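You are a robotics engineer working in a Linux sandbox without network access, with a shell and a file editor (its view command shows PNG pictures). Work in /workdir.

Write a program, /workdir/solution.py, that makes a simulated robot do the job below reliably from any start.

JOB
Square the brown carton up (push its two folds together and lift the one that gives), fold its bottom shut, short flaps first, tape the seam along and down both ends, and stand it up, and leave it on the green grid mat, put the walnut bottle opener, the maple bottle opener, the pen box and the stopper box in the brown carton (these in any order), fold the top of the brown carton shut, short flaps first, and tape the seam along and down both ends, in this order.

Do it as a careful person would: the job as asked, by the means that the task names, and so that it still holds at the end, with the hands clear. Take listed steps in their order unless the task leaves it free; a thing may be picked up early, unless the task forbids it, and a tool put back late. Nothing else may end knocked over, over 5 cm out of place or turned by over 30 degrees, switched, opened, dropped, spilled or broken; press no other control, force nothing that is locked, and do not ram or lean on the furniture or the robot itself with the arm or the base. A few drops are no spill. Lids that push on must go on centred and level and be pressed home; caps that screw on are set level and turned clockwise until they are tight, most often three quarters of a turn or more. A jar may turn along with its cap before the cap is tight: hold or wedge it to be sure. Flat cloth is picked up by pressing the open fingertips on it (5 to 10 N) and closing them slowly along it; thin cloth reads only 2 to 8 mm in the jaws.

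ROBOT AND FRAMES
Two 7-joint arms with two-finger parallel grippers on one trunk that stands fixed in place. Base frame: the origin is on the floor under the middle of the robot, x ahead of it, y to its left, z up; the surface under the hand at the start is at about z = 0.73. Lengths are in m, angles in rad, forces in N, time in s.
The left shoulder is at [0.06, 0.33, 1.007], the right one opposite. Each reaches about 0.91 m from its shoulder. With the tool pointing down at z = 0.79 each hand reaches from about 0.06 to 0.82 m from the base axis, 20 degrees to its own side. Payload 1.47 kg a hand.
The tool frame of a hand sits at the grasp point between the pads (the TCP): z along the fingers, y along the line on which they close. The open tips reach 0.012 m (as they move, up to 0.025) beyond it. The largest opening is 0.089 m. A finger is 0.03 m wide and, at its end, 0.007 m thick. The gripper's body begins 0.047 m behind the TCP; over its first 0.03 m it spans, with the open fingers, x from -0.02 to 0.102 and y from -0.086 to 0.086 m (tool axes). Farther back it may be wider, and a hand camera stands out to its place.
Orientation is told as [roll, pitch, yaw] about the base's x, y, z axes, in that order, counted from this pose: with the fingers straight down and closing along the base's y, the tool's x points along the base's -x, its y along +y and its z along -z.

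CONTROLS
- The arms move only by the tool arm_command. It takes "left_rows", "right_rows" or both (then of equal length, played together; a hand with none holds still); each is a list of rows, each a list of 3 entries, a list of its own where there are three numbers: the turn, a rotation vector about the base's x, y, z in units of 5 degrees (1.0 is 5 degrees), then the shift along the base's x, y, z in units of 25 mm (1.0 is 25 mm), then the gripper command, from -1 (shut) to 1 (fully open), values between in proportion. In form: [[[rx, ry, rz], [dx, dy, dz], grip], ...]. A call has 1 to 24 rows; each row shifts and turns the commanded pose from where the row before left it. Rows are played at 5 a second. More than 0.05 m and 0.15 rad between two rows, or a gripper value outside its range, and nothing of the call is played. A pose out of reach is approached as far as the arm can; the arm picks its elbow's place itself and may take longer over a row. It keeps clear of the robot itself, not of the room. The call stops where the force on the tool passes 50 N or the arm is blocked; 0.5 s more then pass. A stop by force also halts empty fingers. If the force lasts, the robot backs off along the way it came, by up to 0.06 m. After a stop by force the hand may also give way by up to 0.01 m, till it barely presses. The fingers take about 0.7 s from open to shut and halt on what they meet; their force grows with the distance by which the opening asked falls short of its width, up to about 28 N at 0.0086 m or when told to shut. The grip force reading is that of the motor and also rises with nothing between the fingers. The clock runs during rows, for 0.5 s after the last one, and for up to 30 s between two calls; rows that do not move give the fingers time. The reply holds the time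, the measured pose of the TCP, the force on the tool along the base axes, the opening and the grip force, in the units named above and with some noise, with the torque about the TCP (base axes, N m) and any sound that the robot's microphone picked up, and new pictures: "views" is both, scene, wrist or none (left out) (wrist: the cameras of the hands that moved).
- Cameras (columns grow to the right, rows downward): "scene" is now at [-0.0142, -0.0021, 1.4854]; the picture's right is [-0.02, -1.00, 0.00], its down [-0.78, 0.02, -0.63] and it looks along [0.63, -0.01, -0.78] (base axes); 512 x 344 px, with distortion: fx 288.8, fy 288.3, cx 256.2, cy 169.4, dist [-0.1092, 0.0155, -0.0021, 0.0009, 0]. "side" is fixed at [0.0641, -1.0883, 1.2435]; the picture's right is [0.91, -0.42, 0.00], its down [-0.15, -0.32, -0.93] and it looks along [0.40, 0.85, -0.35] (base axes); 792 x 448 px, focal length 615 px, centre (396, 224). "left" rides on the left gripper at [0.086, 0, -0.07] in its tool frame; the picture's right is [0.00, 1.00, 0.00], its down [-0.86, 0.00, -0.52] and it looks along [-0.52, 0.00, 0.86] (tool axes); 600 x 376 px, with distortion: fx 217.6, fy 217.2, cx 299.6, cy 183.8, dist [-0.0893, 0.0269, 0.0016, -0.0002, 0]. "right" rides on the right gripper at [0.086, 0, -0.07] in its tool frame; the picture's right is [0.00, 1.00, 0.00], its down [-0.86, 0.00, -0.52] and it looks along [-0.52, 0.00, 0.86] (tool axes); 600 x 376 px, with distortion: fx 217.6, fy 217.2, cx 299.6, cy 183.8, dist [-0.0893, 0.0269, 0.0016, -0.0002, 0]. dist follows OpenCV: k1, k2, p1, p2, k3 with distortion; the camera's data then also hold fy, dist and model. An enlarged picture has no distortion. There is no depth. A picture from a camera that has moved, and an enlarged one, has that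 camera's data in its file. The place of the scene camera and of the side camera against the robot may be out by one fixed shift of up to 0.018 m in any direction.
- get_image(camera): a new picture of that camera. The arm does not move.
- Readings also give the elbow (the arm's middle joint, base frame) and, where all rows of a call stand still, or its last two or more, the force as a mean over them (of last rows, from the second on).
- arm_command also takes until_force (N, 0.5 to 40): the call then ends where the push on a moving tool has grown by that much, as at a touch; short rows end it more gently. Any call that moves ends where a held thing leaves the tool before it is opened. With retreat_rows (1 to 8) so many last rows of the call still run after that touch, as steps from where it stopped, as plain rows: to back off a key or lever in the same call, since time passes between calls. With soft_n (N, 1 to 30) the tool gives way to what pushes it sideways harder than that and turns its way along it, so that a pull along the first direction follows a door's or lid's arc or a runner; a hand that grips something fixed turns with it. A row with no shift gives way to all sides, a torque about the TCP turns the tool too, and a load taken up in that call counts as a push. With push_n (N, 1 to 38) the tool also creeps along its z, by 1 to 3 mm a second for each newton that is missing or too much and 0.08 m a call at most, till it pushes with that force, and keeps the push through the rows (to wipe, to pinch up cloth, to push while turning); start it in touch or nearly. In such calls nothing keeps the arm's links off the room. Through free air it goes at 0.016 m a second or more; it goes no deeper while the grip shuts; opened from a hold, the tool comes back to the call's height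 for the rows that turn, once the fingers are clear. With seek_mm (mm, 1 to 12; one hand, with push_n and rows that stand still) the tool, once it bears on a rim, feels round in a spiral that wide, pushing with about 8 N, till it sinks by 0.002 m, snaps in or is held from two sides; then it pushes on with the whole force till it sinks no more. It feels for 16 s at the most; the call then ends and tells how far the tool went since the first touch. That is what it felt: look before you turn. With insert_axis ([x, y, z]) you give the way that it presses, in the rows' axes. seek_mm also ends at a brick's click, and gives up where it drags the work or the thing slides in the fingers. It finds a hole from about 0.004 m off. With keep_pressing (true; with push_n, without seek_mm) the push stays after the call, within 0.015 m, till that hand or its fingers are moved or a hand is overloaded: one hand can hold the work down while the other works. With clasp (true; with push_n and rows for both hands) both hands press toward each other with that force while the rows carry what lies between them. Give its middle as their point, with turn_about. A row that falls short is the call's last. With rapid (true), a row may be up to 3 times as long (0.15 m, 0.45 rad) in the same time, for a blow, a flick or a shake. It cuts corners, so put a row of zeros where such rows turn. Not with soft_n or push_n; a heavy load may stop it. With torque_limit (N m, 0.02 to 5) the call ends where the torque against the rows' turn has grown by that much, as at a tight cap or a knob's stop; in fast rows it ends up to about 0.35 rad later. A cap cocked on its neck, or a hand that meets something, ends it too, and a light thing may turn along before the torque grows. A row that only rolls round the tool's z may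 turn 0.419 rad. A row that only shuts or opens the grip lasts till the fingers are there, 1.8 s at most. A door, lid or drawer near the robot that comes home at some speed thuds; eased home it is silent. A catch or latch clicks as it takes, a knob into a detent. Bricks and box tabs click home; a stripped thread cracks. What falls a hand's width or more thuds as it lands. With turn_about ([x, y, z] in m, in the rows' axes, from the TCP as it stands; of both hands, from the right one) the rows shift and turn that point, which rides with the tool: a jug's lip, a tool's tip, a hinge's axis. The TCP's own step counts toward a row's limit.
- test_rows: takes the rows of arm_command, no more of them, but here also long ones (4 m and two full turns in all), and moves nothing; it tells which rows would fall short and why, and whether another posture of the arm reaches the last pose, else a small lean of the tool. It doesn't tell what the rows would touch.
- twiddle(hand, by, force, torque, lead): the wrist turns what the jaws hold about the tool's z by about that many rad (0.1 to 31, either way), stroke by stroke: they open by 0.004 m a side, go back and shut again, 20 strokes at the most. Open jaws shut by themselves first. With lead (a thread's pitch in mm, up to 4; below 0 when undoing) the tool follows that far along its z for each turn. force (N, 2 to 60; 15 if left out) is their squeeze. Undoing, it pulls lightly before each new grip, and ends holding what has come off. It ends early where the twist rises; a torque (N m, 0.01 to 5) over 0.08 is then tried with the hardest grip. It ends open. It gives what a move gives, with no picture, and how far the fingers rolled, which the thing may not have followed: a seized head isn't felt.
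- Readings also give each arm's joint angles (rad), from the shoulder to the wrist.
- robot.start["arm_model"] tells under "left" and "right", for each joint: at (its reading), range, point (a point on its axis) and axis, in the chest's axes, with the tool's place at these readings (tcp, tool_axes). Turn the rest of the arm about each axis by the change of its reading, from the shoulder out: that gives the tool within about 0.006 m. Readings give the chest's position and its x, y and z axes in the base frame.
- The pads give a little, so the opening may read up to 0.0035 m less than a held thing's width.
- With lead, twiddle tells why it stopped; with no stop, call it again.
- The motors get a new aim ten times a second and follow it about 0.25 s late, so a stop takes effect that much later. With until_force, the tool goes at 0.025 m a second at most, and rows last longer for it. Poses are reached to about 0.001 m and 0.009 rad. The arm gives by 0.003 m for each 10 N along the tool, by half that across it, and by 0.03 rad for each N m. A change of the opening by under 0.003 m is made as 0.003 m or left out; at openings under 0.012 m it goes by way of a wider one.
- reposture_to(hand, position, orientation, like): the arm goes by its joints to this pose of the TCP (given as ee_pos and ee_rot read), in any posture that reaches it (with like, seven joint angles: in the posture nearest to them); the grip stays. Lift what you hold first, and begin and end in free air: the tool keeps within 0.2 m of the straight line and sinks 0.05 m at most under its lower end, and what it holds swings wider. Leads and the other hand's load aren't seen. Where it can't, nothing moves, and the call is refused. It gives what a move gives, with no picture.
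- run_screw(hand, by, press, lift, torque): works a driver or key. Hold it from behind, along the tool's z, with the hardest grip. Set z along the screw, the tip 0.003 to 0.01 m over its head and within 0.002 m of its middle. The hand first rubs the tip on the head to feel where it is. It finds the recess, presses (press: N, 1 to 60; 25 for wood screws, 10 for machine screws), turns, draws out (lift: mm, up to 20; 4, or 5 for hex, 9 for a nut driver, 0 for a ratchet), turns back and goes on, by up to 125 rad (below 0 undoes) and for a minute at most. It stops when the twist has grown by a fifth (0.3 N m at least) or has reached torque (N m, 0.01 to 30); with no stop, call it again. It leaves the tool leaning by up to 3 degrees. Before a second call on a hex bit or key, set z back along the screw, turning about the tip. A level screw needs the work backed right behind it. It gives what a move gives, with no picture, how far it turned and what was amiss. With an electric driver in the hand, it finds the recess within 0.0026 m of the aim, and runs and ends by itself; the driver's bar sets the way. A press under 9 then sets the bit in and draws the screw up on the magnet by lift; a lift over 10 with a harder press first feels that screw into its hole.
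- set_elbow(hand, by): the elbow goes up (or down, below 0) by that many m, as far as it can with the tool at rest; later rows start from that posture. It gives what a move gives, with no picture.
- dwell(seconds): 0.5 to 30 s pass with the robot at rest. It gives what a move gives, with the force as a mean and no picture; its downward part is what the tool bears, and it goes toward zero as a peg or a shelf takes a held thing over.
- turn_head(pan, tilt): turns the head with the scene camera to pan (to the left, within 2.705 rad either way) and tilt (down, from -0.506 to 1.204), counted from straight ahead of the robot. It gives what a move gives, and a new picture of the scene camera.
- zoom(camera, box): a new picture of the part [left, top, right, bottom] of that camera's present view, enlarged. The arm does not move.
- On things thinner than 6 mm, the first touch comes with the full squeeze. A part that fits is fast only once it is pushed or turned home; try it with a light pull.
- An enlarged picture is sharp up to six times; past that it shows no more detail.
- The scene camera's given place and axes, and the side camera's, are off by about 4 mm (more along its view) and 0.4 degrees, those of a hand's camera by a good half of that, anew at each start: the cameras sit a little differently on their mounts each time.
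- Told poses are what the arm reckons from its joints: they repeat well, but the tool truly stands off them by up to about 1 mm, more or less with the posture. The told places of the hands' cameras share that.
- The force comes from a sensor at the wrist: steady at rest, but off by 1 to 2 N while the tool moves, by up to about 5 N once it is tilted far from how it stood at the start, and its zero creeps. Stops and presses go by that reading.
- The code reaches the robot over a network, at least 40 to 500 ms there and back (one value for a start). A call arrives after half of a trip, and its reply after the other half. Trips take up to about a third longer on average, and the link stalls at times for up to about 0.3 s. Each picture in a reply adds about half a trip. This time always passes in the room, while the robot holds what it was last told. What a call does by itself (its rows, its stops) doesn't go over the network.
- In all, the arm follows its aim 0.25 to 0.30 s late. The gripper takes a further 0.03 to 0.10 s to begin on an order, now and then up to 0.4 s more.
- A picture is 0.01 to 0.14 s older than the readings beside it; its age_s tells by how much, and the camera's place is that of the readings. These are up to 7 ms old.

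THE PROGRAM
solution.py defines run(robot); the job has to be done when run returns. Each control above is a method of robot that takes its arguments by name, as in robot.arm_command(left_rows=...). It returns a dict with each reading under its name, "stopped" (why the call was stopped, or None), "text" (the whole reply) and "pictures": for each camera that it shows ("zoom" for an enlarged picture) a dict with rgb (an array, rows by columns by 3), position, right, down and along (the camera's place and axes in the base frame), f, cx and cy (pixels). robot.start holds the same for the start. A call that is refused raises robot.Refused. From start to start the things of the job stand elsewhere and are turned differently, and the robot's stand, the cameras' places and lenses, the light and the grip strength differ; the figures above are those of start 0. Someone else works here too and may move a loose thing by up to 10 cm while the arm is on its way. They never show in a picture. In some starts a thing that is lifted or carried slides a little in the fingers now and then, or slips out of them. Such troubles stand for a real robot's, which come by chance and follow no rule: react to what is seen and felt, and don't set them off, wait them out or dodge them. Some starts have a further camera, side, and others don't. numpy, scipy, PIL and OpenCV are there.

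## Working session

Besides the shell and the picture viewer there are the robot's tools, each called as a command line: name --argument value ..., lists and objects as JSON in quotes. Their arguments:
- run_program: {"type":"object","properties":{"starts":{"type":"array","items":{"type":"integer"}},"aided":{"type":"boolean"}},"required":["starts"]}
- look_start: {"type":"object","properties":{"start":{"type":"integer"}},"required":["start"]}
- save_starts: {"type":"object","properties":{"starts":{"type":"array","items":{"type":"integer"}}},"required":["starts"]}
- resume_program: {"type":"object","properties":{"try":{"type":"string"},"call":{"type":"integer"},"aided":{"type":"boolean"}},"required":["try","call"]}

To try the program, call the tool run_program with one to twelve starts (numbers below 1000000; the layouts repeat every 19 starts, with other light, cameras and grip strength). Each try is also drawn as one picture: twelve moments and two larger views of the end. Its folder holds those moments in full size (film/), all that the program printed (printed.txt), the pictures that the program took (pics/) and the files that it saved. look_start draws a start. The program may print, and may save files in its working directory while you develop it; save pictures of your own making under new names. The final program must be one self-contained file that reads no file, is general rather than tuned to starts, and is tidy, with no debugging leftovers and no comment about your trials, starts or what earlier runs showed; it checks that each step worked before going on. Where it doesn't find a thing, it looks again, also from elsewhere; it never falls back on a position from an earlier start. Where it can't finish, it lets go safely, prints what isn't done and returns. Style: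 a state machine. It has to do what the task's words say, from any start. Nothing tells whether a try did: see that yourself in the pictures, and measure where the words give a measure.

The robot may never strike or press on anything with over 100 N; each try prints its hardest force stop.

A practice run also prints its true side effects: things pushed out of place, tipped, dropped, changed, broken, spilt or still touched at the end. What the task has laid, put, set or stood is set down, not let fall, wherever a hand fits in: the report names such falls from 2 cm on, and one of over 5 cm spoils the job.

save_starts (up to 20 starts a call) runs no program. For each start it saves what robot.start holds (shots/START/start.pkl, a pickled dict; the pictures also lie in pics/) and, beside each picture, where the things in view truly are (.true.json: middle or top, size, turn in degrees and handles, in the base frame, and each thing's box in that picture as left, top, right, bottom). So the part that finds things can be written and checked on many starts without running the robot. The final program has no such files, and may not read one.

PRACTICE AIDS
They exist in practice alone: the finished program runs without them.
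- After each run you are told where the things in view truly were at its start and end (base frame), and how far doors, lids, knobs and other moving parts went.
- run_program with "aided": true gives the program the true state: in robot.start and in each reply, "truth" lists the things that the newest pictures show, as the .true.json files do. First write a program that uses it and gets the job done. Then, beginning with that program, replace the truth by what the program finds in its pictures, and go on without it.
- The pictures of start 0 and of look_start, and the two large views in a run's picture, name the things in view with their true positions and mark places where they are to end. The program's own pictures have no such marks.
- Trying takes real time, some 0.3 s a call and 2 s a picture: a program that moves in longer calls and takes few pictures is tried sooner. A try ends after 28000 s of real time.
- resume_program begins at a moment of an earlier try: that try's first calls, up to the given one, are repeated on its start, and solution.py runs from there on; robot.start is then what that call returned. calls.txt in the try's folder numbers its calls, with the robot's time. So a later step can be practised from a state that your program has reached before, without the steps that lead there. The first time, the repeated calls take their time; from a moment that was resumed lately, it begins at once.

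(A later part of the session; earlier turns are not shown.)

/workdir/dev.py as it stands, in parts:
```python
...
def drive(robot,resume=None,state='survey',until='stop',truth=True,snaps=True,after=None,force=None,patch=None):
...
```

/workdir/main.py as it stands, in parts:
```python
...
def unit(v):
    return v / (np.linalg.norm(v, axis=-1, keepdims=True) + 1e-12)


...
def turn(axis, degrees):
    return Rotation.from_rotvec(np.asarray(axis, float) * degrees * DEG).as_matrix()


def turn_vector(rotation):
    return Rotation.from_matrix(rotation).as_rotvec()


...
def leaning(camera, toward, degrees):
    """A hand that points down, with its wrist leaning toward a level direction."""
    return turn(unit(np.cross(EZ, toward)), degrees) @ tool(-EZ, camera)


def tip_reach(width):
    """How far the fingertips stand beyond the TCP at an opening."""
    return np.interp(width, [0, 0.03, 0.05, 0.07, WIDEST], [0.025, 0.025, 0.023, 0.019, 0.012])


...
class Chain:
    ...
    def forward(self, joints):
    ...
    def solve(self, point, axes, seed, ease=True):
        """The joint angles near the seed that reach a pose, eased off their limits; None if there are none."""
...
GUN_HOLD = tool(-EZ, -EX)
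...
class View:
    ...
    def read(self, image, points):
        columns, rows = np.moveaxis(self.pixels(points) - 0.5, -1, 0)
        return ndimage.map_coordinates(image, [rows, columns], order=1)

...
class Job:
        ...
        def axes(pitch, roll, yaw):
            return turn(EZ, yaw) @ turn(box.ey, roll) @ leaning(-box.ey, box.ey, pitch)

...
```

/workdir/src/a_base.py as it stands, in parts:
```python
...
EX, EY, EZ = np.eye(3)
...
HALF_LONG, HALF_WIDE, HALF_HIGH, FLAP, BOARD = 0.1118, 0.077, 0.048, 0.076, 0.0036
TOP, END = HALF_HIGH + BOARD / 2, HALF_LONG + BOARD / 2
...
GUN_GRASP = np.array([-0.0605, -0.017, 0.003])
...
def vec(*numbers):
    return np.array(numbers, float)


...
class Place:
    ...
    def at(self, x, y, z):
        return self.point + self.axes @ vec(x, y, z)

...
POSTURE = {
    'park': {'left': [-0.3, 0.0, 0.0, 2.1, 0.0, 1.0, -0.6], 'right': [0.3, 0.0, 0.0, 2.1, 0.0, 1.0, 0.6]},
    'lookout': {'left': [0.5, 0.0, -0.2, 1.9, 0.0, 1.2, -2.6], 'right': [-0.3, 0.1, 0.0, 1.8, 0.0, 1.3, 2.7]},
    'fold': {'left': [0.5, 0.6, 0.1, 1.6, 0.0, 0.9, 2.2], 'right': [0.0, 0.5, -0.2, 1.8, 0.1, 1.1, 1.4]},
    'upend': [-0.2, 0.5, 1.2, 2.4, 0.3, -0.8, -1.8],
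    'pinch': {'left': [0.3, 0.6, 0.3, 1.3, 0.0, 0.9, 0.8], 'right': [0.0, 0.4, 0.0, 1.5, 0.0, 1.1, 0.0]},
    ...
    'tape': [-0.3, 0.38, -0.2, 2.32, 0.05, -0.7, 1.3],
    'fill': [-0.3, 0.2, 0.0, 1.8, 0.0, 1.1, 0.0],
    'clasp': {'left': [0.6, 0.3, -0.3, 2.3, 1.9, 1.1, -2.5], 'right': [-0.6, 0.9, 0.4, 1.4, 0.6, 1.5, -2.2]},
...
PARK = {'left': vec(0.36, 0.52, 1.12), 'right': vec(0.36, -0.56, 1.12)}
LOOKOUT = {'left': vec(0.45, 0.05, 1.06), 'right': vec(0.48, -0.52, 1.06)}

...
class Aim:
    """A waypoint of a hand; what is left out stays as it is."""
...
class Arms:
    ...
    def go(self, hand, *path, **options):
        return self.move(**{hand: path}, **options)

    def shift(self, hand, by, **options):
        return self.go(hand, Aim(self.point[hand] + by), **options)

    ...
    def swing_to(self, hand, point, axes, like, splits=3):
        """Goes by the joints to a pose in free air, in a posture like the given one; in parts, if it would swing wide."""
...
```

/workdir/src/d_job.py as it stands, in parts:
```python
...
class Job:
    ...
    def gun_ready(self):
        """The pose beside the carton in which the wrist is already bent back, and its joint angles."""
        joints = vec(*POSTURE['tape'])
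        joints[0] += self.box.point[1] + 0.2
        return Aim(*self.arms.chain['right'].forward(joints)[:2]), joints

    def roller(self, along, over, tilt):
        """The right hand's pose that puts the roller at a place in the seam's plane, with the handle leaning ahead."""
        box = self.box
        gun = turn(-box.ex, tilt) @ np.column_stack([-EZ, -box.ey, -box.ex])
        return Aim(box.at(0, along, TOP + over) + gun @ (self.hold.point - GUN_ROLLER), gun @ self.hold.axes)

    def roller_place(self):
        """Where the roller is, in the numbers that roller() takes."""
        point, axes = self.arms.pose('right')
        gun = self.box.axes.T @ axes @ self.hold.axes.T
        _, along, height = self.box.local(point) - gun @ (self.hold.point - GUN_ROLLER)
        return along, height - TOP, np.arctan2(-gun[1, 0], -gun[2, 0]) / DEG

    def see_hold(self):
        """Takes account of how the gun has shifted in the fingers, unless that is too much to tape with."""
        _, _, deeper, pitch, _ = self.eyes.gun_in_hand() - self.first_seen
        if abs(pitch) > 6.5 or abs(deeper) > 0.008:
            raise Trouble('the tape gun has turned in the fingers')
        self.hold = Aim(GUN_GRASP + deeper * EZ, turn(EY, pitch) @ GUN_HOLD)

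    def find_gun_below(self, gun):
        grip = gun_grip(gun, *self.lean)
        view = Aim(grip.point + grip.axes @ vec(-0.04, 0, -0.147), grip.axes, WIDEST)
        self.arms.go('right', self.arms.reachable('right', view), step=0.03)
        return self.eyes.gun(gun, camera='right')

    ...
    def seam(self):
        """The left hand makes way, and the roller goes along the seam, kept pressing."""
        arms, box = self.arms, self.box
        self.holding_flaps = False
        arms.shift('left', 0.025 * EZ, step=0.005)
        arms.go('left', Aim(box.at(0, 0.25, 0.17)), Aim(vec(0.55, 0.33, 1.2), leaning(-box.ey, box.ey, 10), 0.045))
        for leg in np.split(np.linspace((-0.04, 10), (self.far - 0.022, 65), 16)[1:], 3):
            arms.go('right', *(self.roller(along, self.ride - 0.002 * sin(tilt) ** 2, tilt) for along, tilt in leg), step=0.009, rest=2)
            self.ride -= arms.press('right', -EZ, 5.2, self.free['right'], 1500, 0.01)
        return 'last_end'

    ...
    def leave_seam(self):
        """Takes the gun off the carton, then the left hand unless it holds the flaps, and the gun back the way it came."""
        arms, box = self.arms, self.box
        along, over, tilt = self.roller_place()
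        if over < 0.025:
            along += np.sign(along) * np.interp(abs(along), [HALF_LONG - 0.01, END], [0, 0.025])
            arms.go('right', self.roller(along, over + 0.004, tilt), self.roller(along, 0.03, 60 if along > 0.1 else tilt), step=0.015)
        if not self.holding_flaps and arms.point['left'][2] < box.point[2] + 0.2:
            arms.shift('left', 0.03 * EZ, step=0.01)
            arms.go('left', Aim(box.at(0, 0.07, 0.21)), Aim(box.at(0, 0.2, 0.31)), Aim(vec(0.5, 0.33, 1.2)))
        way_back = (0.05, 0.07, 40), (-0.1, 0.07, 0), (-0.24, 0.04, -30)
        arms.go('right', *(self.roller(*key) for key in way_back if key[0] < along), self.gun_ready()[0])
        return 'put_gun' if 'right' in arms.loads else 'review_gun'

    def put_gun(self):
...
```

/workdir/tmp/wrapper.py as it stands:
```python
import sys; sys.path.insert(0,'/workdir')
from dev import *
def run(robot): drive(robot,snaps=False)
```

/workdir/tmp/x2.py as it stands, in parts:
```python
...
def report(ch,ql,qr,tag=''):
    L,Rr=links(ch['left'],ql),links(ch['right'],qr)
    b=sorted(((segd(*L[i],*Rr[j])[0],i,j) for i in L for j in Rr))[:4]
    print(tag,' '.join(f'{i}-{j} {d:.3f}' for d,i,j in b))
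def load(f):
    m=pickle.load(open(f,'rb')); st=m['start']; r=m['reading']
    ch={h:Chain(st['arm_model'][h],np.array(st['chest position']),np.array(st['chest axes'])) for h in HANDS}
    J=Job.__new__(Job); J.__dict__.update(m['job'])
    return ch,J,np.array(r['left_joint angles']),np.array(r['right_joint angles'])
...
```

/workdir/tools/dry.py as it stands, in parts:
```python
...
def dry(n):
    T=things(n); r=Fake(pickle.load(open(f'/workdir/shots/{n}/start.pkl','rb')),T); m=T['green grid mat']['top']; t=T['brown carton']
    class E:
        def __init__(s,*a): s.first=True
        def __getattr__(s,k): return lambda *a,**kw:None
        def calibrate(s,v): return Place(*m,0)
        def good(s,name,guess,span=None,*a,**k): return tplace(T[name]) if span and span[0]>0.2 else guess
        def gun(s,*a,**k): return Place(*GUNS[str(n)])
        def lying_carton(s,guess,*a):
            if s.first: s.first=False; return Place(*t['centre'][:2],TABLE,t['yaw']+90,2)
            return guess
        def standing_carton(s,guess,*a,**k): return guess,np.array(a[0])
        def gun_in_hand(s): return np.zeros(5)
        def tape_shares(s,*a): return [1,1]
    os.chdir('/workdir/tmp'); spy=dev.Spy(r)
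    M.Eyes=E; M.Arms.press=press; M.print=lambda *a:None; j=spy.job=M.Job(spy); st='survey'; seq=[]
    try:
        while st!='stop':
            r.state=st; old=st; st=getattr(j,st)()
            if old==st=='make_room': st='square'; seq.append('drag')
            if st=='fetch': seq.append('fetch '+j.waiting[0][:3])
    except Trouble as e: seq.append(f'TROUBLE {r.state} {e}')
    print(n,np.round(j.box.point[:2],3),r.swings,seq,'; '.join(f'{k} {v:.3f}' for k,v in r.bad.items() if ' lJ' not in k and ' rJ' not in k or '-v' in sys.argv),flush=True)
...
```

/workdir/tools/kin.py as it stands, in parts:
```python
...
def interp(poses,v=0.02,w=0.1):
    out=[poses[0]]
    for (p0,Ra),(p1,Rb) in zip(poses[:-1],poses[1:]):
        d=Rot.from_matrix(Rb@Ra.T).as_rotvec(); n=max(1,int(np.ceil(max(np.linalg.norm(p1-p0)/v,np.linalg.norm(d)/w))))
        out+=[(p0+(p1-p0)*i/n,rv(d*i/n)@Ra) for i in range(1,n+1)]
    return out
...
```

```bash
cd /workdir && cat > tmp/x3.py <<'E'
import sys; sys.path.insert(0,'/workdir/tmp')
from x2 import *
def track(ch,q,aims):
    for a in aims:
        p,R,_,_=ch.forward(q)
        tw=turn_vector(a.axes@R.T)
        for k in np.linspace(0,1,12)[1:]:
            q=ch.solve(p+(a.point-p)*k,turn(tw,k/DEG)@R,q,ease=False)
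            if q is None: return None
    return q
for run,a,b in (('067_start59','126_last_end','137_leave_seam'),('067_start59','343_last_end','353_leave_seam'),('067_start29','307_last_end','317_leave_seam')):
    ch,J,ql,_=load(f'runs/{run}/m{a}.pkl'); _,_,ql2,qr=load(f'runs/{run}/m{b}.pkl'); box=J.box
    print(run,a,np.round(ql,2),np.round(ql2,2))
    back = unit(box.ey - box.ex); axes = leaning(-back, back, 17); tips = box.at(0, 0, TOP) - axes @ vec(-FINGER_HALF, 0, tip_reach(0.045))
    path=[Aim(p,axes) for p in (box.at(0, 0.2, 0.31),box.at(0, 0.07, 0.21),tips+0.05*EZ,tips)]
    p,R,_,_=ch['left'].forward(ql)
    for j3 in (None,0.3,0,-0.3,-0.6):
        q=ql if j3 is None else ch['left'].solve(p,R,vec(-j3*0.8,-0.1,j3,1.6,0,1.5,1.2))
        q2=track(ch['left'],q,path)
        if q2 is None: print('  none'); continue
        report(ch,q2,qr,f'  {j3} {np.round(q,2)} -> {np.round(q2,1)} e{np.round(ch["left"].forward(q2)[3][3],2)}\n        ')
E
python3 tmp/x3.py
```

```text
067_start59 126_last_end [-0.17  0.12  0.08  1.23  0.16  1.76 -1.38] [ 0.61  0.84  0.35  1.05 -0.4   1.01  0.43]
  None [-0.17  0.12  0.08  1.23  0.16  1.76 -1.38] -> [ 0.6  0.8  0.4  1.  -0.4  1.   0.4] e[0.26 0.17 1.17]
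         fore-cam 0.104 fore-hand 0.138 fore-l6 0.146 l6-hand 0.157
  0.3 [-0.22  0.12  0.15  1.23  0.16  1.76 -1.38] -> [ 0.6  0.9  0.4  1.  -0.5  1.   0.5] e[0.26 0.17 1.16]
         fore-cam 0.102 fore-hand 0.137 fore-l6 0.147 l6-hand 0.157
  0 [ 0.02  0.12 -0.12  1.23  0.19  1.76 -1.4 ] -> [ 0.7  0.8  0.2  1.  -0.3  1.   0.4] e[0.25 0.16 1.17]
         fore-cam 0.112 fore-hand 0.140 fore-l6 0.146 l6-hand 0.158
  -0.3 [ 0.26  0.13 -0.41  1.23  0.23  1.77 -1.43] -> [ 0.8  0.8 -0.   1.1 -0.1  1.   0.3] e[0.23 0.15 1.17]
         fore-cam 0.121 fore-hand 0.141 fore-l6 0.144 fore-fore 0.152
  -0.6 [ 0.51  0.16 -0.7   1.22  0.28  1.78 -1.46] -> [ 1.   0.8 -0.3  1.1  0.2  1.   0.2] e[0.21 0.13 1.17]
         fore-cam 0.128 fore-fore 0.132 fore-hand 0.142 fore-l6 0.143
067_start59 343_last_end [-1.08  0.72  1.82  1.18 -0.63  1.92 -0.89] [ 0.34  1.1   0.9   1.06 -0.99  1.05  0.62]
  None [-1.08  0.72  1.82  1.18 -0.63  1.92 -0.89] -> [ 0.3  1.1  0.9  1.1 -1.   1.1  0.6] e[0.31 0.2  1.11]
         fore-cam 0.089 fore-hand 0.136 fore-l6 0.154 l6-hand 0.154
  0.3 [-0.22  0.13  0.15  1.22  0.16  1.77 -1.4 ] -> [ 0.6  0.9  0.4  1.1 -0.5  0.9  0.4] e[0.27 0.17 1.14]
         fore-cam 0.120 fore-hand 0.146 fore-l6 0.155 l6-hand 0.155
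  0 [ 0.01  0.13 -0.13  1.22  0.2   1.77 -1.42] -> [ 0.7  0.9  0.2  1.1 -0.3  0.9  0.4] e[0.26 0.16 1.15]
         fore-cam 0.128 fore-hand 0.148 fore-fore 0.154 fore-l6 0.155
  -0.3 [ 0.26  0.14 -0.41  1.21  0.24  1.78 -1.45] -> [ 0.8  0.9 -0.   1.1 -0.   0.8  0.3] e[0.24 0.14 1.15]
         fore-fore 0.134 fore-cam 0.136 fore-hand 0.151 fore-l6 0.154
  -0.6 [ 0.5   0.17 -0.7   1.21  0.29  1.79 -1.49] -> [ 1.   0.9 -0.3  1.1  0.2  0.9  0.1] e[0.22 0.12 1.14]
         fore-fore 0.111 fore-cam 0.144 fore-elb 0.148 fore-hand 0.153
067_start29 307_last_end [-1.12  0.67  1.79  1.21 -0.59  1.87 -0.91] [ 0.34  0.55  0.48  1.79 -0.53  0.61  0.56]
  None [-1.12  0.67  1.79  1.21 -0.59  1.87 -0.91] -> [-1.7 -0.7  2.3  1.8  0.7  0.7 -0.2] e[0.12 0.12 1.21]
         fore-fore 0.065 fore-elb 0.082 fore-upper 0.151 elb-elb 0.158
  0.3 [-0.22  0.12  0.15  1.24  0.16  1.74 -1.39] -> [ 0.3  0.6  0.6  1.8 -0.6  0.6  0.6] e[0.24 0.25 1.23]
         fore-cam 0.141 fore-hand 0.155 l6-hand 0.155 l6-cam 0.164
  0 [ 0.02  0.12 -0.13  1.24  0.19  1.75 -1.41] -> [ 0.5  0.5  0.3  1.8 -0.4  0.6  0.5] e[0.22 0.23 1.24]
         fore-cam 0.148 fore-hand 0.156 l6-hand 0.156 l6-cam 0.164
  -0.3 [ 0.27  0.13 -0.41  1.24  0.23  1.76 -1.44] -> [ 0.7  0.5  0.1  1.8 -0.2  0.6  0.4] e[0.2  0.21 1.24]
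         fore-cam 0.154 fore-hand 0.157 l6-hand 0.157 fore-fore 0.160
  -0.6 [ 0.52  0.15 -0.7   1.23  0.28  1.77 -1.47] -> [ 0.9  0.5 -0.1  1.8 -0.   0.5  0.2] e[0.18 0.19 1.24]
         fore-fore 0.142 fore-cam 0.159 fore-elb 0.160 fore-hand 0.160
```

```bash
cd /workdir && for s in 59 72 45 29; do echo "-- $s"; grep -E "hold|tape (left|right)| rol " runs/067_start$s/log.txt | sed -E 's/.* (rol .* x-?[0-9.]+).*/\1/' | awk '/rol/{n=$NF; printf "%s ",n; next}{print ""; printf "%s  ", $0}' | cut -c1-220; echo; done
```

```text
-- 59

   hold [-57.1 -15.6  -0.7   1.3   0. ] true [-55.9  17.5   2.5] 0.3  
   hold [-61.  -17.2   1.2   0.2  -0.1] true [-56.   18.5   2. ] 0.9  x-9.1 
   hold [-61.4 -18.2   1.7  -0.4  -0.6] true [-56.4  17.3   2.6] 0.7  x-11.9 x-11.2 x-11.4 x-10.3 x-10.0 x-10.7 x-10.9 x-9.1 x-9.7 x-11.5 x-8.5 x-7.6 x-9.9 x-9.9 x-8.5 x-7.6 x-9.9 x-8.0 x-8.8 x-8.4 x-11.1 x-11.6 x-11.8 x
   tape left [1. 1.]  
   tape right [1. 1.]  
!! pick: the left hand did not get hold of the stopper box  
   hold [-56.9 -15.6  -0.9   1.5   0.1] true [-57.2  17.8   2.3] 0.4  
   hold [-56.9 -16.7  -0.8   1.5  -0.1] true [-57.3  17.5   1.5] 1.0  x-2.8 
   hold [-57.1 -18.4  -0.9   1.1  -0.7] true [-57.5  17.5   2.1] 0.7  x-1.7 x-1.8 x-2.1 x-2.6 x-3.2 x-3.3 x-1.6 x-4.3 x-3.0 x-4.0 x-3.8 x-2.6 x-2.6 x-2.7 x-2.6 x-2.7 x-2.7 x-2.5 x-2.3 x-2.6 x-0.7 x-0.7 x-2.1 x-2.3 x-0.8 

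-- 72

   hold [-61.2 -18.1   0.8  -0.1   0.5] true [-58.   17.2   3.4] -0.3  
   hold [-61.5 -18.1  -0.1   0.1   0.3] true [-57.9  17.7   3.3] 0.2  x2.4 
   hold [-61.2 -17.2   0.2   0.    0.2] true [-58.5  17.7   3.2] 0.2  x2.9 x2.5 x3.0 x2.1 x2.2 x3.5 x3.2 x3.3 x2.9 x1.4 x2.7 x1.5 x-0.6 x0.8 x1.8 x1.6 x0.6 x1.4 x1.6 x1.5 x1.0 x0.5 x0.8 x0.2 x-0.9 x0.2 
   tape left [1. 1.]  
   tape right [1. 1.]  
   hold [-61.2 -18.1   0.9   0.5   0.4] true [-59.5  17.2   3.2] -0.0  
   hold [-61.7 -18.3  -0.5   0.5   0.1] true [-58.7  17.4   2.6] 0.1  x1.6 
   hold [-61.4 -17.1   0.    0.6   0.1] true [-58.4  17.7   3. ] 0.2  x1.0 x-0.6 x0.9 x1.0 x2.6 x0.0 x-0.3 x1.0 x1.6 x1.0 x-0.0 x0.3 x0.4 x0.3 x0.4 x-1.9 x-0.9 x0.5 x-0.2 x-0.6 x-0.9 x-1.1 x-1.5 x-1.8 
   tape left [1. 1.]  
   tape right [1. 1.]  

-- 45

   hold [-61.1 -17.5   0.8   0.1   0.6] true [-57.   16.6   2.5] 0.3  
   hold [-61.4 -17.7   0.4   0.7   0.3] true [-56.9  18.2   1.9] 0.5  x2.6 
   hold [-61.1 -17.    0.5   0.4   0.4] true [-57.   17.5   2.4] 0.2  x-0.6 x0.5 x-1.1 x1.1 x1.6 x-0.3 x0.3 x-2.1 x-0.2 x-0.7 x-0.6 x-2.9 x-1.6 x-0.6 x-0.6 x-2.9 x-2.9 x-1.7 x-0.5 x-0.7 x-1.2 x-1.6 x-0.2 x-2.2 
   tape left [1. 1.]  
   tape right [1. 1.]  
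   hold [-61.2 -17.3   0.4   0.3   0.6] true [-59.1  16.5   2.7] 0.1  
   hold [-61.7 -17.5  -0.4   0.9   0.3] true [-58.5  17.6   2.4] 0.4  x2.6 
   hold [-61.3 -17.2   0.6   0.8   0.3] true [-57.5  17.7   2.3] 0.5  x2.3 x0.3 x0.2 x-0.1 x1.1 x0.7 x0.3 x-0.4 x-0.4 x1.2 x1.7 x1.8 x1.6 x2.7 x1.7 x2.7 x2.8 x4.1 x2.3 x2.3 x1.8 x1.8 x1.7 x1.1 x2.6 
   tape left [1. 1.]  
   tape right [1. 1.]  

-- 29

   hold [-61.2 -17.5   0.7   0.3   0.6] true [-59.1  17.6   2.9] -0.1  
   hold [-61.7 -17.5  -0.4   0.6   0.2] true [-58.6  17.3   2.3] 0.8  x1.8 
   hold [-61.5 -17.   -0.2   0.7   0.1] true [-59.2  17.8   2.9] -0.1  x1.2 x-0.4 x1.4 x1.4 x0.2 x-0.0 x0.8 x0.5 x0.6 x1.4 x-1.0 x0.4 x1.3 x-1.0 x0.2 x1.3 x-0.3 x-2.4 x-2.8 x-1.4 x-2.6 x-1.8 x-2.6 
   tape left [1. 1.]  
   tape right [1. 1.]  
   hold [-60.9 -17.2   1.   -0.1   0.5] true [-58.1  17.7   3.3] -0.3  
   hold [-61.6 -17.7  -0.    0.4   0.2] true [-58.1  17.7   2.6] 0.3  x7.3 
   hold [-61.2 -16.6  -0.1  -0.7   0.2] true [-59.8  17.4   4.3] -0.9  x5.5 x5.4 x5.2 x3.9 x6.6 x4.5 x5.4 x5.8 x6.0 x5.1 x4.6 x4.6 x4.6 x4.6 x4.7 x4.7 x4.6 x5.5 x5.5 x5.4 x6.1 x5.4 
   tape left [1. 1.]  
   tape right [1. 1.]  
```

```bash
cd /workdir && cp -r src tmp/src_before_068 && python3 - <<'E'
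import re
p='src/d_job.py'; s=open(p).read()
old=s[s.index("        arms.go('left', Aim(box.at(0, 0.25, 0.17)), Aim(vec(0.55, 0.33, 1.2)"):s.index("        for leg in np.split(np.linspace((-0.04, 10)")]
s=s.replace(old,"""        arms.go('left', Aim(box.at(0, 0.25, 0.17)), Aim(box.at(0, 0.35, 0.3), width=0.045))
        arms.swing_to('left', ASIDE, leaning(-box.ey, box.ey, 10), POSTURE['aside'])
""")
old=s[s.index("        along, over, tilt = self.roller_place()\n        if over < 0.025:"):s.index("        return 'put_gun' if 'right' in arms.loads else 'review_gun'")]
s=s.replace(old,"""        along, over, tilt = self.roller_place()
        if over < 0.025:
            along += np.sign(along) * np.interp(abs(along), [HALF_LONG - 0.01, END], [0, 0.025])
            tilt = 60 if along > 0.1 else tilt
            arms.go('right', self.roller(along, over + 0.004, tilt), step=0.01)
        if not self.holding_flaps and arms.point['left'][2] < box.point[2] + 0.2:
            arms.shift('left', 0.03 * EZ, step=0.01)
            arms.go('left', Aim(box.at(0, 0.07, 0.21)), Aim(box.at(0, 0.2, 0.31)), Aim(ASIDE))
        way_back = [key for key in ((0.05, 0.07, 40), (-0.1, 0.07, 0), (-0.24, 0.04, -30)) if key[0] < along]
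        arms.go('right', self.roller(along, max(over, 0.03), tilt), *(self.roller(*key) for key in way_back), self.gun_ready()[0])
""")
old=s[s.index("        self.hold = Aim(GUN_GRASP + deeper * EZ"):s.index("    def find_gun_below")]
s=s.replace(old,"""        trust = pitch ** 2 / (pitch ** 2 + 2 ** 2)
        self.hold = Aim(GUN_GRASP + trust * deeper * EZ, turn(EY, trust * pitch) @ GUN_HOLD)

""")
open(p,'w').write(s)
p='src/a_base.py'; s=open(p).read()
s=s.replace("""    'fill': [""","""    'aside': [0.1, 0.12, -0.2, 1.23, 0.2, 1.76, -1.4],
    'fill': [""")
s=s.replace("""LOOKOUT = {""","""ASIDE = vec(0.55, 0.33, 1.2)
LOOKOUT = {""")
open(p,'w').write(s)
E
python3 tools/build.py && python3 tools/dry.py 2 7 10 2>&1 | tail -8
cat > solution.py <<'E'
import sys; sys.path.insert(0,'/workdir')
from dev import *
def run(robot): drive(robot,resume='/workdir/runs/067_start59/m337_seam.pkl',snaps=False)
E
```

```text
2 [ 0.596 -0.192] 45 ['drag', 'fetch sto'] square:1054 lreach -0.003; square:1057 lreach 0.007; square:1088 lreach -0.004; square:1091 lreach 0.002; upend:1120 lreach 0.003; upend:1122 lreach 0.005; last_end:1376 lreach 0.006; leave_seam:1404 lreach 0.007; picksto:1553 lreach 0.005; picksto:1554 lreach 0.005; picksto:1558 lreach 0.005; stowsto:1615 lreach 0.006; stowsto:1574 lreach 0.006; stowsto:1575 lreach 0.006; stowsto:1580 lreach 0.007; stowsto:1621 lreach 0.006
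7 [ 0.596 -0.15 ] 43 ['drag'] 
10 [ 0.528 -0.1  ] 46 ['drag'] 
```

resume_program --try "067_start59" --call 337 --aided true

```text
start 59: the program ran to its end; ended at 906 s after 46 calls; force stops 0; side effects: none; picture: runs/068_start59/film.png
truly, at the start (base frame, m): brown carton middle [0.638, -0.185, 0.732], turned -90.0 degrees; green grid mat top [0.638, -0.26, 0.73], turned -90.0 degrees; walnut bottle opener middle [0.573, 0.005, 0.741], turned -90.0 degrees; brown carton inside top [0.596, -0.185, 0.808], turned -90.0 degrees; maple bottle opener middle [0.601, 0.136, 0.741], turned 178.0 degrees; pen box middle [0.745, 0.128, 0.743], turned 96.0 degrees; stopper box middle [0.705, -0.003, 0.749], turned 33.0 degrees; brown carton back bottom flap middle [0.552, -0.335, 0.741], turned to 0.0 degrees (shut 90.0, open 0.0); brown carton right bottom flap middle [0.556, -0.37, 0.734], turned to -0.0 degrees (shut 90.0, open 0.0); brown carton front bottom flap middle [0.552, -0.185, 0.732], turned to 0.0 degrees (shut 90.0, open 0.0); brown carton back wall middle [0.638, -0.335, 0.741], turned to 178.0 degrees (shut 90.0, open 0.0); brown carton left bottom flap middle [0.556, -0.15, 0.738], turned to 0.0 degrees (shut 90.0, open 0.0); brown carton right wall middle [0.638, -0.37, 0.734], turned to 2.0 degrees (shut 90.0, open 0.0); brown carton left wall middle [0.638, -0.15, 0.738], turned to 2.0 degrees (shut 90.0, open 0.0); brown carton back top flap middle [0.724, -0.335, 0.741], turned to 0.0 degrees (shut 90.0, open 0.0); brown carton right top flap middle [0.72, -0.37, 0.734], turned to -0.0 degrees (shut 90.0, open 0.0)
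truly, at the end (base frame, m): brown carton middle [0.663, -0.177, 0.78], turned -78.0 degrees; green grid mat top [0.638, -0.26, 0.73], turned -90.0 degrees; walnut bottle opener middle [0.588, -0.233, 0.77], turned -163.0 degrees; brown carton inside top [0.588, -0.194, 0.738], turned -78.0 degrees; maple bottle opener middle [0.586, -0.235, 0.748], turned -158.0 degrees; pen box middle [0.58, -0.22, 0.794], turned 19.0 degrees; stopper box middle [0.611, -0.135, 0.756], turned -70.0 degrees
truly, parts that move: brown carton back bottom flap turns from 90 (shut) to 0 (open) degrees: 0 at the start, -13.8 to 90.3 on the way, 90 at the end; brown carton right bottom flap turns from 90 (shut) to 0 (open) degrees: -0 at the start, -0.3 to 91.4 on the way, 89.7 at the end; brown carton front bottom flap turns from 90 (shut) to 0 (open) degrees: 0 at the start, 0 to 90.3 on the way, 90 at the end; brown carton back wall turns from 90 (shut) to 0 (open) degrees: 178 at the start, 45.7 to 178 on the way, 90.2 at the end; brown carton left bottom flap turns from 90 (shut) to 0 (open) degrees: 0 at the start, -0.8 to 91.2 on the way, 89.7 at the end; brown carton right wall turns from 90 (shut) to 0 (open) degrees: 2 at the start, 2 to 134.3 on the way, 89.8 at the end; brown carton left wall turns from 90 (shut) to 0 (open) degrees: 2 at the start, 2 to 134.3 on the way, 89.8 at the end; brown carton back top flap turns from 90 (shut) to 0 (open) degrees: 0 at the start, -2.2 to 90.3 on the way, 90.2 at the end
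337:seam 345:last_end 350:down_end 357:leave_seam 363:put_gun 373:check_tape 381:finish !! The job is done.
real 95
```

```bash
cd /workdir && D=runs/068_start59 W=250 tools/lg | head -42; python3 tmp/x2.py runs/068_start59/m357_leave_seam.pkl | head -1
```

```text
== seam
338 seam:1362 t800 L[0.571 -0.113 0.87] F[-0.5 -0.7 0.4] w39 r4N bb90? bt90 fb90 ft90 lb89 lt90 lw89 rb89? rt90 c[0.662, -0.174, 0.78] y-77.0 t90
339 seam:1363 t803 L[0.512 0.151 1.081] F[0.2 -0.5 1.2] w45 r5N 
340 seam:1364 t804 L[0.484 0.17 1.099] F[0.2 -0.3 -0.1] w45 q[-1.2 0.5 1.8 1.7 -0.3 1.6 -0.8] e[0.16 0.43 1.27] r4N 
341 seam:1364 t806 L[0.485 0.213 1.082] F[-0.1 -0.7 -0.5] w45 q[-0.7 0.2 1.1 1.6 -0.1 1.7 -1.0] e[0.14 0.34 1.29] r5N 
342 seam:1364 t808 L[0.55 0.33 1.2] F[0.4 -0.6 -0.4] w45 q[0.1 0.1 -0.2 1.2 0.2 1.8 -1.4] e[0.15 0.33 1.29] r4N 
343 seam:1366 t812 R[0.571 -0.122 1.031] F[-0.8 -0.2 3.8] w22  heard: rip, rip, rip
344 seam:1366 t817 R[0.548 -0.021 0.999] F[-1.3 -0.2 2.4] w22  heard: rip, rip
345 seam:1366 t821 R[0.528 0.07 0.953] F[-1.2 -0.4 1.9] w22  heard: rip, rip, rip
== last_end
346 last_end:1376 t826 L[0.594 -0.196 0.86] F[0.6 -0.9 -0.2] w45 
347 last_end:1377 t827 L[0.594 -0.196 0.857] F[0.6 -1.1 1.2] w45 
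348 last_end:1377 t829 L[0.594 -0.196 0.856] F[-1.4 0.9 6.1] w46 
349 last_end:1377 t830 L[0.594 -0.196 0.856] F[-2.9 2.3 9.7] w46 
350 last_end:1377 t831 L[0.594 -0.196 0.856] F[-4.0 3.4 12.0] w46 
== down_end
351 down_end:1383 t836 l11N R[0.522 0.099 0.92] F[-1.3 0.2 -3.6] w22 rol 126.0 -14.9 68 true 125.0 -14.7 x-1.8 
352 down_end:1385 t838 l11N R[0.522 0.097 0.92] F[-2.1 3.1 -2.9] w22 rol 124.9 -15.9 68 true 125.0 -18.0 x-0.9 
353 down_end:1385 t840 l10N R[0.523 0.094 0.92] F[-2.2 3.1 -3.4] w22 rol 121.9 -15.3 68 true 122.0 -18.0 x-2.1 bb90 bt90 fb90 ft90 lb89? lt90 lw89? rb89? rt90 c[0.663, -0.177, 0.78] y-78.0 t90 heard: rip
354 down_end:1385 t841 l10N R[0.523 0.094 0.921] F[-2.8 5.8 -3.1] w22 rol 121.8 -16.1 68 true 120.9 -17.9 x-1.0 
355 down_end:1387 t843 l9N R[0.522 0.094 0.893] F[-2.4 4.9 -3.1] w22 rol 121.8 -43.3 68 true 120.9 -44.9 x-1.0  heard: rip
356 down_end:1390 t846 l9N R[0.533 0.049 0.946] F[-1.8 2.2 -3.2] w22 rol 121.5 -41.6 48 true 121.9 -43.9 x-2.4 bb90 bt90 fb90 ft90 lb89? lt89 lw89? rb89? rt89 c[0.663, -0.177, 0.78] y-78.0 t90
357 down_end:1390 t847 l9N R[0.538 0.025 0.964] F[-1.7 3.2 -3.1] w22 rol 122.4 -40.4 39 true 122.9 -42.2 x-3.6  heard: snap
== leave_seam
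358 leave_seam:1402 t850 l10N R[0.521 0.103 0.922] F[-1.0 0.1 -3.1] w22 
359 leave_seam:1404 t852 L[0.593 -0.195 0.874] F[0.2 -0.8 0.0] w45 r4N  stopped in row 3 (left hand): the held thing left the tool; the commanded pose is now the 
360 leave_seam:1404 t852 L[0.594 -0.195 0.877] F[0.6 -1.2 -0.2] w45 r3N 
361 leave_seam:1405 t857 L[0.55 0.33 1.2] F[0.1 -0.8 -0.3] w45 r4N 
362 leave_seam:1407 t863 R[0.655 -0.566 1.013] F[-1.0 -0.1 -2.9] w22 
363 leave_seam:1407 t866 R[0.612 -0.633 0.956] F[-0.7 0.3 -2.3] w22 
== put_gun
364 put_gun:1414 t868 R[0.627 -0.694 0.984] F[-0.2 -0.1 -3.4] w22 q[-0.5 0.4 -0.1 1.6 0.2 0.7 1.8] e[0.2 -0.41 1.26] 
365 put_gun:1414 t871 R[0.547 -0.625 0.96] F[-0.7 -0.2 -5.3] w22 q[-0.8 0.9 0.1 0.8 0.4 1.9 2.4] e[0.24 -0.51 1.15] 
366 put_gun:1415 t873 R[0.563 -0.625 0.808] F[-0.4 -0.4 -5.6] w22 
367 put_gun:1416 t878 R[0.603 -0.596 0.768] F[0.1 0.1 -4.2] w22 
368 put_gun:1417 t879 R[0.604 -0.597 0.762] F[0.3 -0.2 0.7] w22 
369 put_gun:1418 t883 R[0.603 -0.596 0.761] F[0.2 0.0 0.1] w50  [tape at [658, -574, 759] y6 t0]
370 put_gun:1419 t884 R[0.602 -0.596 0.83] F[-0.1 -0.2 -0.2] w50 
371 find_gun_below:1292 t886 R[0.642 -0.592 0.908] F[0.0 0.1 -0.4] w89 
   see tape gun right 1 q0.71 [] err [4.9 0.3] -0.1 sh90
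373 put_gun:1424 t888 R[0.603 -0.596 1.011] F[0.1 0.2 -0.3] w89 
== check_tape
runs/068_start59/m357_leave_seam.pkl fore-cam 0.123 fore-hand 0.143 fore-l6 0.149 l6-hand 0.151
```

View /workdir/runs/068_start59/film.png

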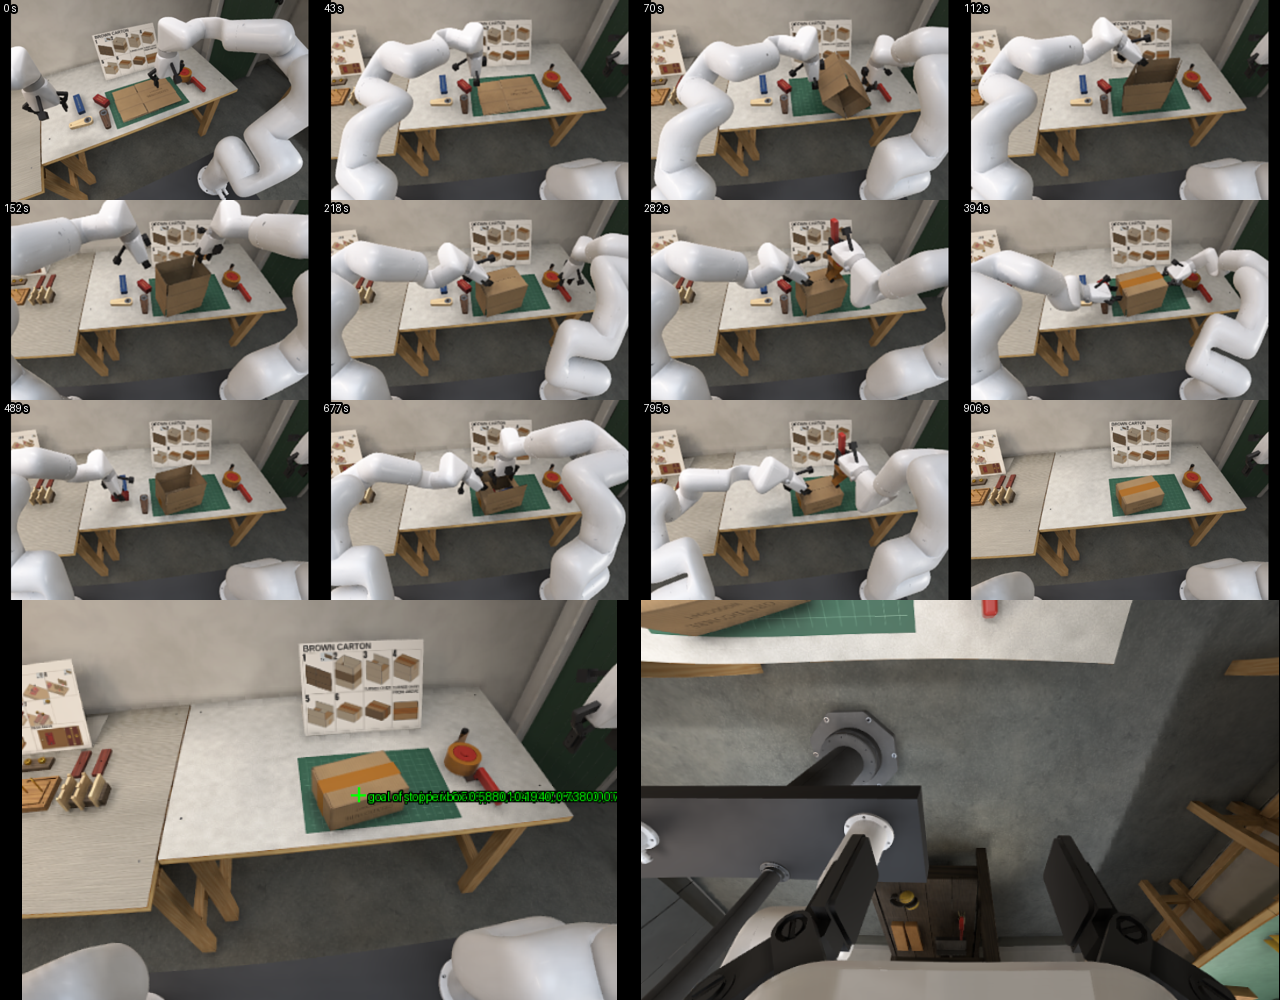

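```bash
cd /workdir && cp tmp/wrapper.py solution.py
```

```text
(no output)
```

run_program --starts '[100,101,103,104,106,107,108,109,111,112,113,115]' --aided true

```text
start 100: the program ran to its end; ended at 844 s after 381 calls; force stops 0; side effects: none; picture: runs/069_start100/film.png
truly, at the start (base frame, m): brown carton middle [0.538, -0.135, 0.732], turned -90.0 degrees; green grid mat top [0.538, -0.21, 0.73], turned -90.0 degrees; walnut bottle opener middle [0.45, 0.056, 0.741], turned 98.0 degrees; brown carton inside top [0.496, -0.135, 0.808], turned -90.0 degrees; maple bottle opener middle [0.453, 0.193, 0.741], turned -171.0 degrees; pen box middle [0.637, 0.089, 0.743], turned -74.0 degrees; stopper box middle [0.71, 0.175, 0.749], turned 7.0 degrees; brown carton back wall middle [0.538, -0.285, 0.741], turned to 178.0 degrees (shut 90.0, open 0.0); brown carton right wall middle [0.538, -0.32, 0.734], turned to 2.0 degrees (shut 90.0, open 0.0); brown carton back top flap middle [0.624, -0.285, 0.741], turned to 0.0 degrees (shut 90.0, open 0.0); brown carton right top flap middle [0.62, -0.32, 0.734], turned to -0.0 degrees (shut 90.0, open 0.0); brown carton back bottom flap middle [0.452, -0.285, 0.741], turned to 0.0 degrees (shut 90.0, open 0.0); brown carton right bottom flap middle [0.456, -0.32, 0.734], turned to -0.0 degrees (shut 90.0, open 0.0); red tape gun middle [0.562, -0.523, 0.759], turned 5.0 degrees; brown carton front top flap middle [0.624, -0.135, 0.732], turned to 0.0 degrees (shut 90.0, open 0.0); brown carton front bottom flap middle [0.452, -0.135, 0.732], turned to 0.0 degrees (shut 90.0, open 0.0)
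truly, at the end (base frame, m): brown carton middle [0.621, -0.134, 0.78], turned -79.0 degrees; green grid mat top [0.538, -0.21, 0.73], turned -90.0 degrees; walnut bottle opener middle [0.541, -0.184, 0.77], turned 13.0 degrees; brown carton inside top [0.546, -0.149, 0.738], turned -79.0 degrees; maple bottle opener middle [0.543, -0.189, 0.748], turned -164.0 degrees; pen box middle [0.536, -0.17, 0.793], turned -162.0 degrees; stopper box middle [0.569, -0.09, 0.756], turned -73.0 degrees; red tape gun middle [0.562, -0.522, 0.759], turned 5.0 degrees; catcher bottom middle [0.588, 0.627, 0.762], turned -90.0 degrees
truly, parts that move: brown carton back wall turns from 90 (shut) to 0 (open) degrees: 178 at the start, 46 to 178 on the way, 90 at the end; brown carton right wall turns from 90 (shut) to 0 (open) degrees: 2 at the start, 2 to 134 on the way, 90 at the end; brown carton back top flap turns from 90 (shut) to 0 (open) degrees: 0 at the start, -2.3 to 90.3 on the way, 90.2 at the end; brown carton right top flap turns from 90 (shut) to 0 (open) degrees: -0 at the start, -0 to 92 on the way, 89.9 at the end; brown carton back bottom flap turns from 90 (shut) to 0 (open) degrees: 0 at the start, -12.6 to 90.3 on the way, 90 at the end; brown carton right bottom flap turns from 90 (shut) to 0 (open) degrees: -0 at the start, -0.6 to 92 on the way, 89.7 at the end; brown carton front top flap turns from 90 (shut) to 0 (open) degrees: 0 at the start, -1.5 to 90.3 on the way, 90.2 at the end; brown carton front bottom flap turns from 90 (shut) to 0 (open) degrees: 0 at the start, 0 to 90.3 on the way, 90 at the end
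0:survey 11:find_things 16:make_room 17:square 36:upend 46:overfold 54:short_flaps 63:long_flaps 71:shut 76:take_gun 84:lift_gun 89:first_end 110:seam 118:last_end 124:down_end 130:leave_seam 135:put_gun !! put_gun: the tape gun slipped out of the right hand
139:review_gun 143:take_gun 152:put_gun 161:check_tape 169:turn_over 185:pick 192:stow 203:pick !! pick: the stopper box slipped out of the left hand
211:review_goods 215:review_carton 219:pick 226:stow 238:pick 245:stow 258:pick 265:stow 277:short_flaps 286:long_flaps 294:shut 298:take_gun 306:lift_gun 311:first_end 334:seam 343:last_end 348:down_end 355:leave_seam 361:put_gun 371:check_tape 379:finish !! The job is done.
real 891

start 101: the program ran to its end; ended at 858 s after 386 calls; force stops 0; side effects: none; picture: runs/069_start101/film.png
truly, at the start (base frame, m): brown carton middle [0.548, -0.13, 0.732], turned -67.0 degrees; green grid mat top [0.538, -0.21, 0.73], turned -90.0 degrees; walnut bottle opener middle [0.474, 0.089, 0.741], turned -154.0 degrees; brown carton inside top [0.509, -0.147, 0.808], turned -67.0 degrees; maple bottle opener middle [0.463, 0.24, 0.741], turned 170.0 degrees; pen box middle [0.575, 0.112, 0.743], turned -167.0 degrees; stopper box middle [0.829, 0.031, 0.749], turned -12.0 degrees; brown carton back bottom flap middle [0.526, -0.302, 0.741], turned to 0.0 degrees (shut 90.0, open 0.0); brown carton right bottom flap middle [0.544, -0.333, 0.734], turned to -0.0 degrees (shut 90.0, open 0.0); red tape gun middle [0.538, -0.48, 0.759], turned -4.0 degrees; brown carton back wall middle [0.606, -0.268, 0.741], turned to 178.0 degrees (shut 90.0, open 0.0); brown carton back top flap middle [0.686, -0.235, 0.741], turned to 0.0 degrees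 (shut 90.0, open 0.0); brown carton front bottom flap middle [0.468, -0.164, 0.732], turned to 0.0 degrees (shut 90.0, open 0.0); brown carton left bottom flap middle [0.458, -0.13, 0.738], turned to 0.0 degrees (shut 90.0, open 0.0); carton leaflet middle [0.864, -0.351, 0.863], turned -103.0 degrees; brown carton left wall middle [0.534, -0.098, 0.738], turned to 2.0 degrees (shut 90.0, open 0.0)
truly, at the end (base frame, m): brown carton middle [0.623, -0.133, 0.78], turned -77.0 degrees; green grid mat top [0.538, -0.21, 0.73], turned -90.0 degrees; walnut bottle opener middle [0.546, -0.192, 0.77], turned -159.0 degrees; brown carton inside top [0.548, -0.15, 0.738], turned -77.0 degrees; maple bottle opener middle [0.549, -0.196, 0.748], turned -157.0 degrees; pen box middle [0.541, -0.178, 0.794], turned -161.0 degrees; stopper box middle [0.569, -0.095, 0.756], turned -69.0 degrees; red tape gun middle [0.538, -0.48, 0.759], turned -4.0 degrees; catcher bottom middle [0.588, 0.627, 0.762], turned -90.0 degrees
truly, parts that move: brown carton back bottom flap turns from 90 (shut) to 0 (open) degrees: 0 at the start, -12.2 to 90.3 on the way, 90 at the end; brown carton right bottom flap turns from 90 (shut) to 0 (open) degrees: -0 at the start, -0.6 to 91.6 on the way, 89.7 at the end; brown carton back wall turns from 90 (shut) to 0 (open) degrees: 178 at the start, 45.7 to 178 on the way, 90.2 at the end; brown carton back top flap turns from 90 (shut) to 0 (open) degrees: 0 at the start, -1.7 to 90.3 on the way, 90.1 at the end; brown carton front bottom flap turns from 90 (shut) to 0 (open) degrees: 0 at the start, 0 to 90.3 on the way, 90 at the end; brown carton left bottom flap turns from 90 (shut) to 0 (open) degrees: 0 at the start, -0.2 to 91.3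 on the way, 89.7 at the end; brown carton left wall turns from 90 (shut) to 0 (open) degrees: 2 at the start, 2 to 134.3 on the way, 89.8 at the end; brown carton left top flap turns from 90 (shut) to 0 (open) degrees: 0 at the start, -1.4 to 90 on the way, 89.8 at the end
0:survey 11:find_things 16:make_room 17:square 36:upend 45:overfold 53:short_flaps 62:long_flaps 70:shut 75:take_gun 83:lift_gun 88:first_end 109:seam 116:last_end 121:down_end 127:leave_seam 133:put_gun 143:check_tape 151:turn_over 167:pick 174:stow 187:pick 194:fetch 201:pick 208:stow 220:pick 227:stow 238:pick 245:stow 257:short_flaps 266:long_flaps 274:shut 279:take_gun 287:lift_gun !! lift_gun: the tape gun is not in the fingers as it should be
294:review_gun 294:put_gun 303:take_gun 311:lift_gun 316:first_end 340:seam 350:last_end 354:down_end 360:leave_seam 366:put_gun 376:check_tape 384:finish !! The job is done.
real 931

start 103: the program ran to its end; ended at 906 s after 426 calls; force stops 0; side effects: none; picture: runs/069_start103/film.png
truly, at the start (base frame, m): brown carton middle [0.506, -0.077, 0.732], turned -78.0 degrees; green grid mat top [0.588, -0.16, 0.73], turned -90.0 degrees; walnut bottle opener middle [0.638, 0.102, 0.741], turned -171.0 degrees; brown carton inside top [0.465, -0.086, 0.808], turned -78.0 degrees; maple bottle opener middle [0.474, 0.156, 0.741], turned -179.0 degrees; pen box middle [0.723, 0.275, 0.743], turned -102.0 degrees; stopper box middle [0.577, 0.287, 0.749], turned -58.0 degrees; brown carton back bottom flap middle [0.454, -0.242, 0.741], turned to 0.0 degrees (shut 90.0, open 0.0); brown carton front bottom flap middle [0.422, -0.096, 0.732], turned to 0.0 degrees (shut 90.0, open 0.0); brown carton left bottom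 flap middle [0.418, -0.061, 0.738], turned to 0.0 degrees (shut 90.0, open 0.0); brown carton back wall middle [0.538, -0.223, 0.741], turned to 178.0 degrees (shut 90.0, open 0.0); brown carton right bottom flap middle [0.465, -0.276, 0.734], turned to -0.0 degrees (shut 90.0, open 0.0); brown carton left wall middle [0.498, -0.043, 0.738], turned to 2.0 degrees (shut 90.0, open 0.0); brown carton right wall middle [0.546, -0.258, 0.734], turned to 2.0 degrees (shut 90.0, open 0.0); brown carton back top flap middle [0.623, -0.205, 0.741], turned to 0.0 degrees (shut 90.0, open 0.0); brown carton front top flap middle [0.59, -0.058, 0.732], turned to 0.0 degrees (shut 90.0, open 0.0)
truly, at the end (base frame, m): brown carton middle [0.605, -0.134, 0.78], turned -75.0 degrees; green grid mat top [0.588, -0.16, 0.73], turned -90.0 degrees; walnut bottle opener middle [0.531, -0.198, 0.77], turned -159.0 degrees; brown carton inside top [0.531, -0.154, 0.738], turned -75.0 degrees; maple bottle opener middle [0.529, -0.198, 0.748], turned -159.0 degrees; pen box middle [0.521, -0.184, 0.794], turned -159.0 degrees; stopper box middle [0.55, -0.097, 0.756], turned -69.0 degrees
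truly, parts that move: brown carton back bottom flap turns from 90 (shut) to 0 (open) degrees: 0 at the start, -12.5 to 90.3 on the way, 90 at the end; brown carton front bottom flap turns from 90 (shut) to 0 (open) degrees: 0 at the start, 0 to 90.3 on the way, 90 at the end; brown carton left bottom flap turns from 90 (shut) to 0 (open) degrees: 0 at the start, -0.3 to 91.1 on the way, 89.7 at the end; brown carton back wall turns from 90 (shut) to 0 (open) degrees: 178 at the start, 46.6 to 178 on the way, 90.2 at the end; brown carton right bottom flap turns from 90 (shut) to 0 (open) degrees: -0 at the start, -0.4 to 91.2 on the way, 89.7 at the end; brown carton left wall turns from 90 (shut) to 0 (open) degrees: 2 at the start, 2 to 133.4 on the way, 89.8 at the end; brown carton right wall turns from 90 (shut) to 0 (open) degrees: 2 at the start, 2 to 133.4 on the way, 89.8 at the end; brown carton back top flap turns from 90 (shut) to 0 (open) degrees: 0 at the start, -2 to 90.3 on the way, 90.2 at the end
0:survey 11:find_things 16:make_room 17:square 36:upend 46:overfold 54:short_flaps 63:long_flaps 71:shut 76:take_gun 84:lift_gun !! lift_gun: the tape gun slipped out of the right hand
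87:review_gun 91:take_gun 100:put_gun 108:take_gun 116:lift_gun 121:first_end 143:seam 149:last_end 154:down_end 160:leave_seam 166:put_gun 177:check_tape 185:turn_over 201:pick 208:stow 219:pick 226:stow 238:pick 245:stow 258:pick !! pick: a hand met something on its way
264:review_goods 268:review_carton 272:pick 279:stow 293:short_flaps 302:long_flaps 310:shut 314:take_gun 322:lift_gun !! lift_gun: the tape gun slipped out of the right hand
325:review_gun 329:take_gun 338:put_gun 346:take_gun 354:lift_gun 359:first_end 382:seam 391:last_end 395:down_end 401:leave_seam 406:put_gun 416:check_tape 424:finish !! The job is done.
real 1024

start 104: the program ran to its end; ended at 1009 s after 439 calls; force stops 0; side effects: none; picture: runs/069_start104/film.png
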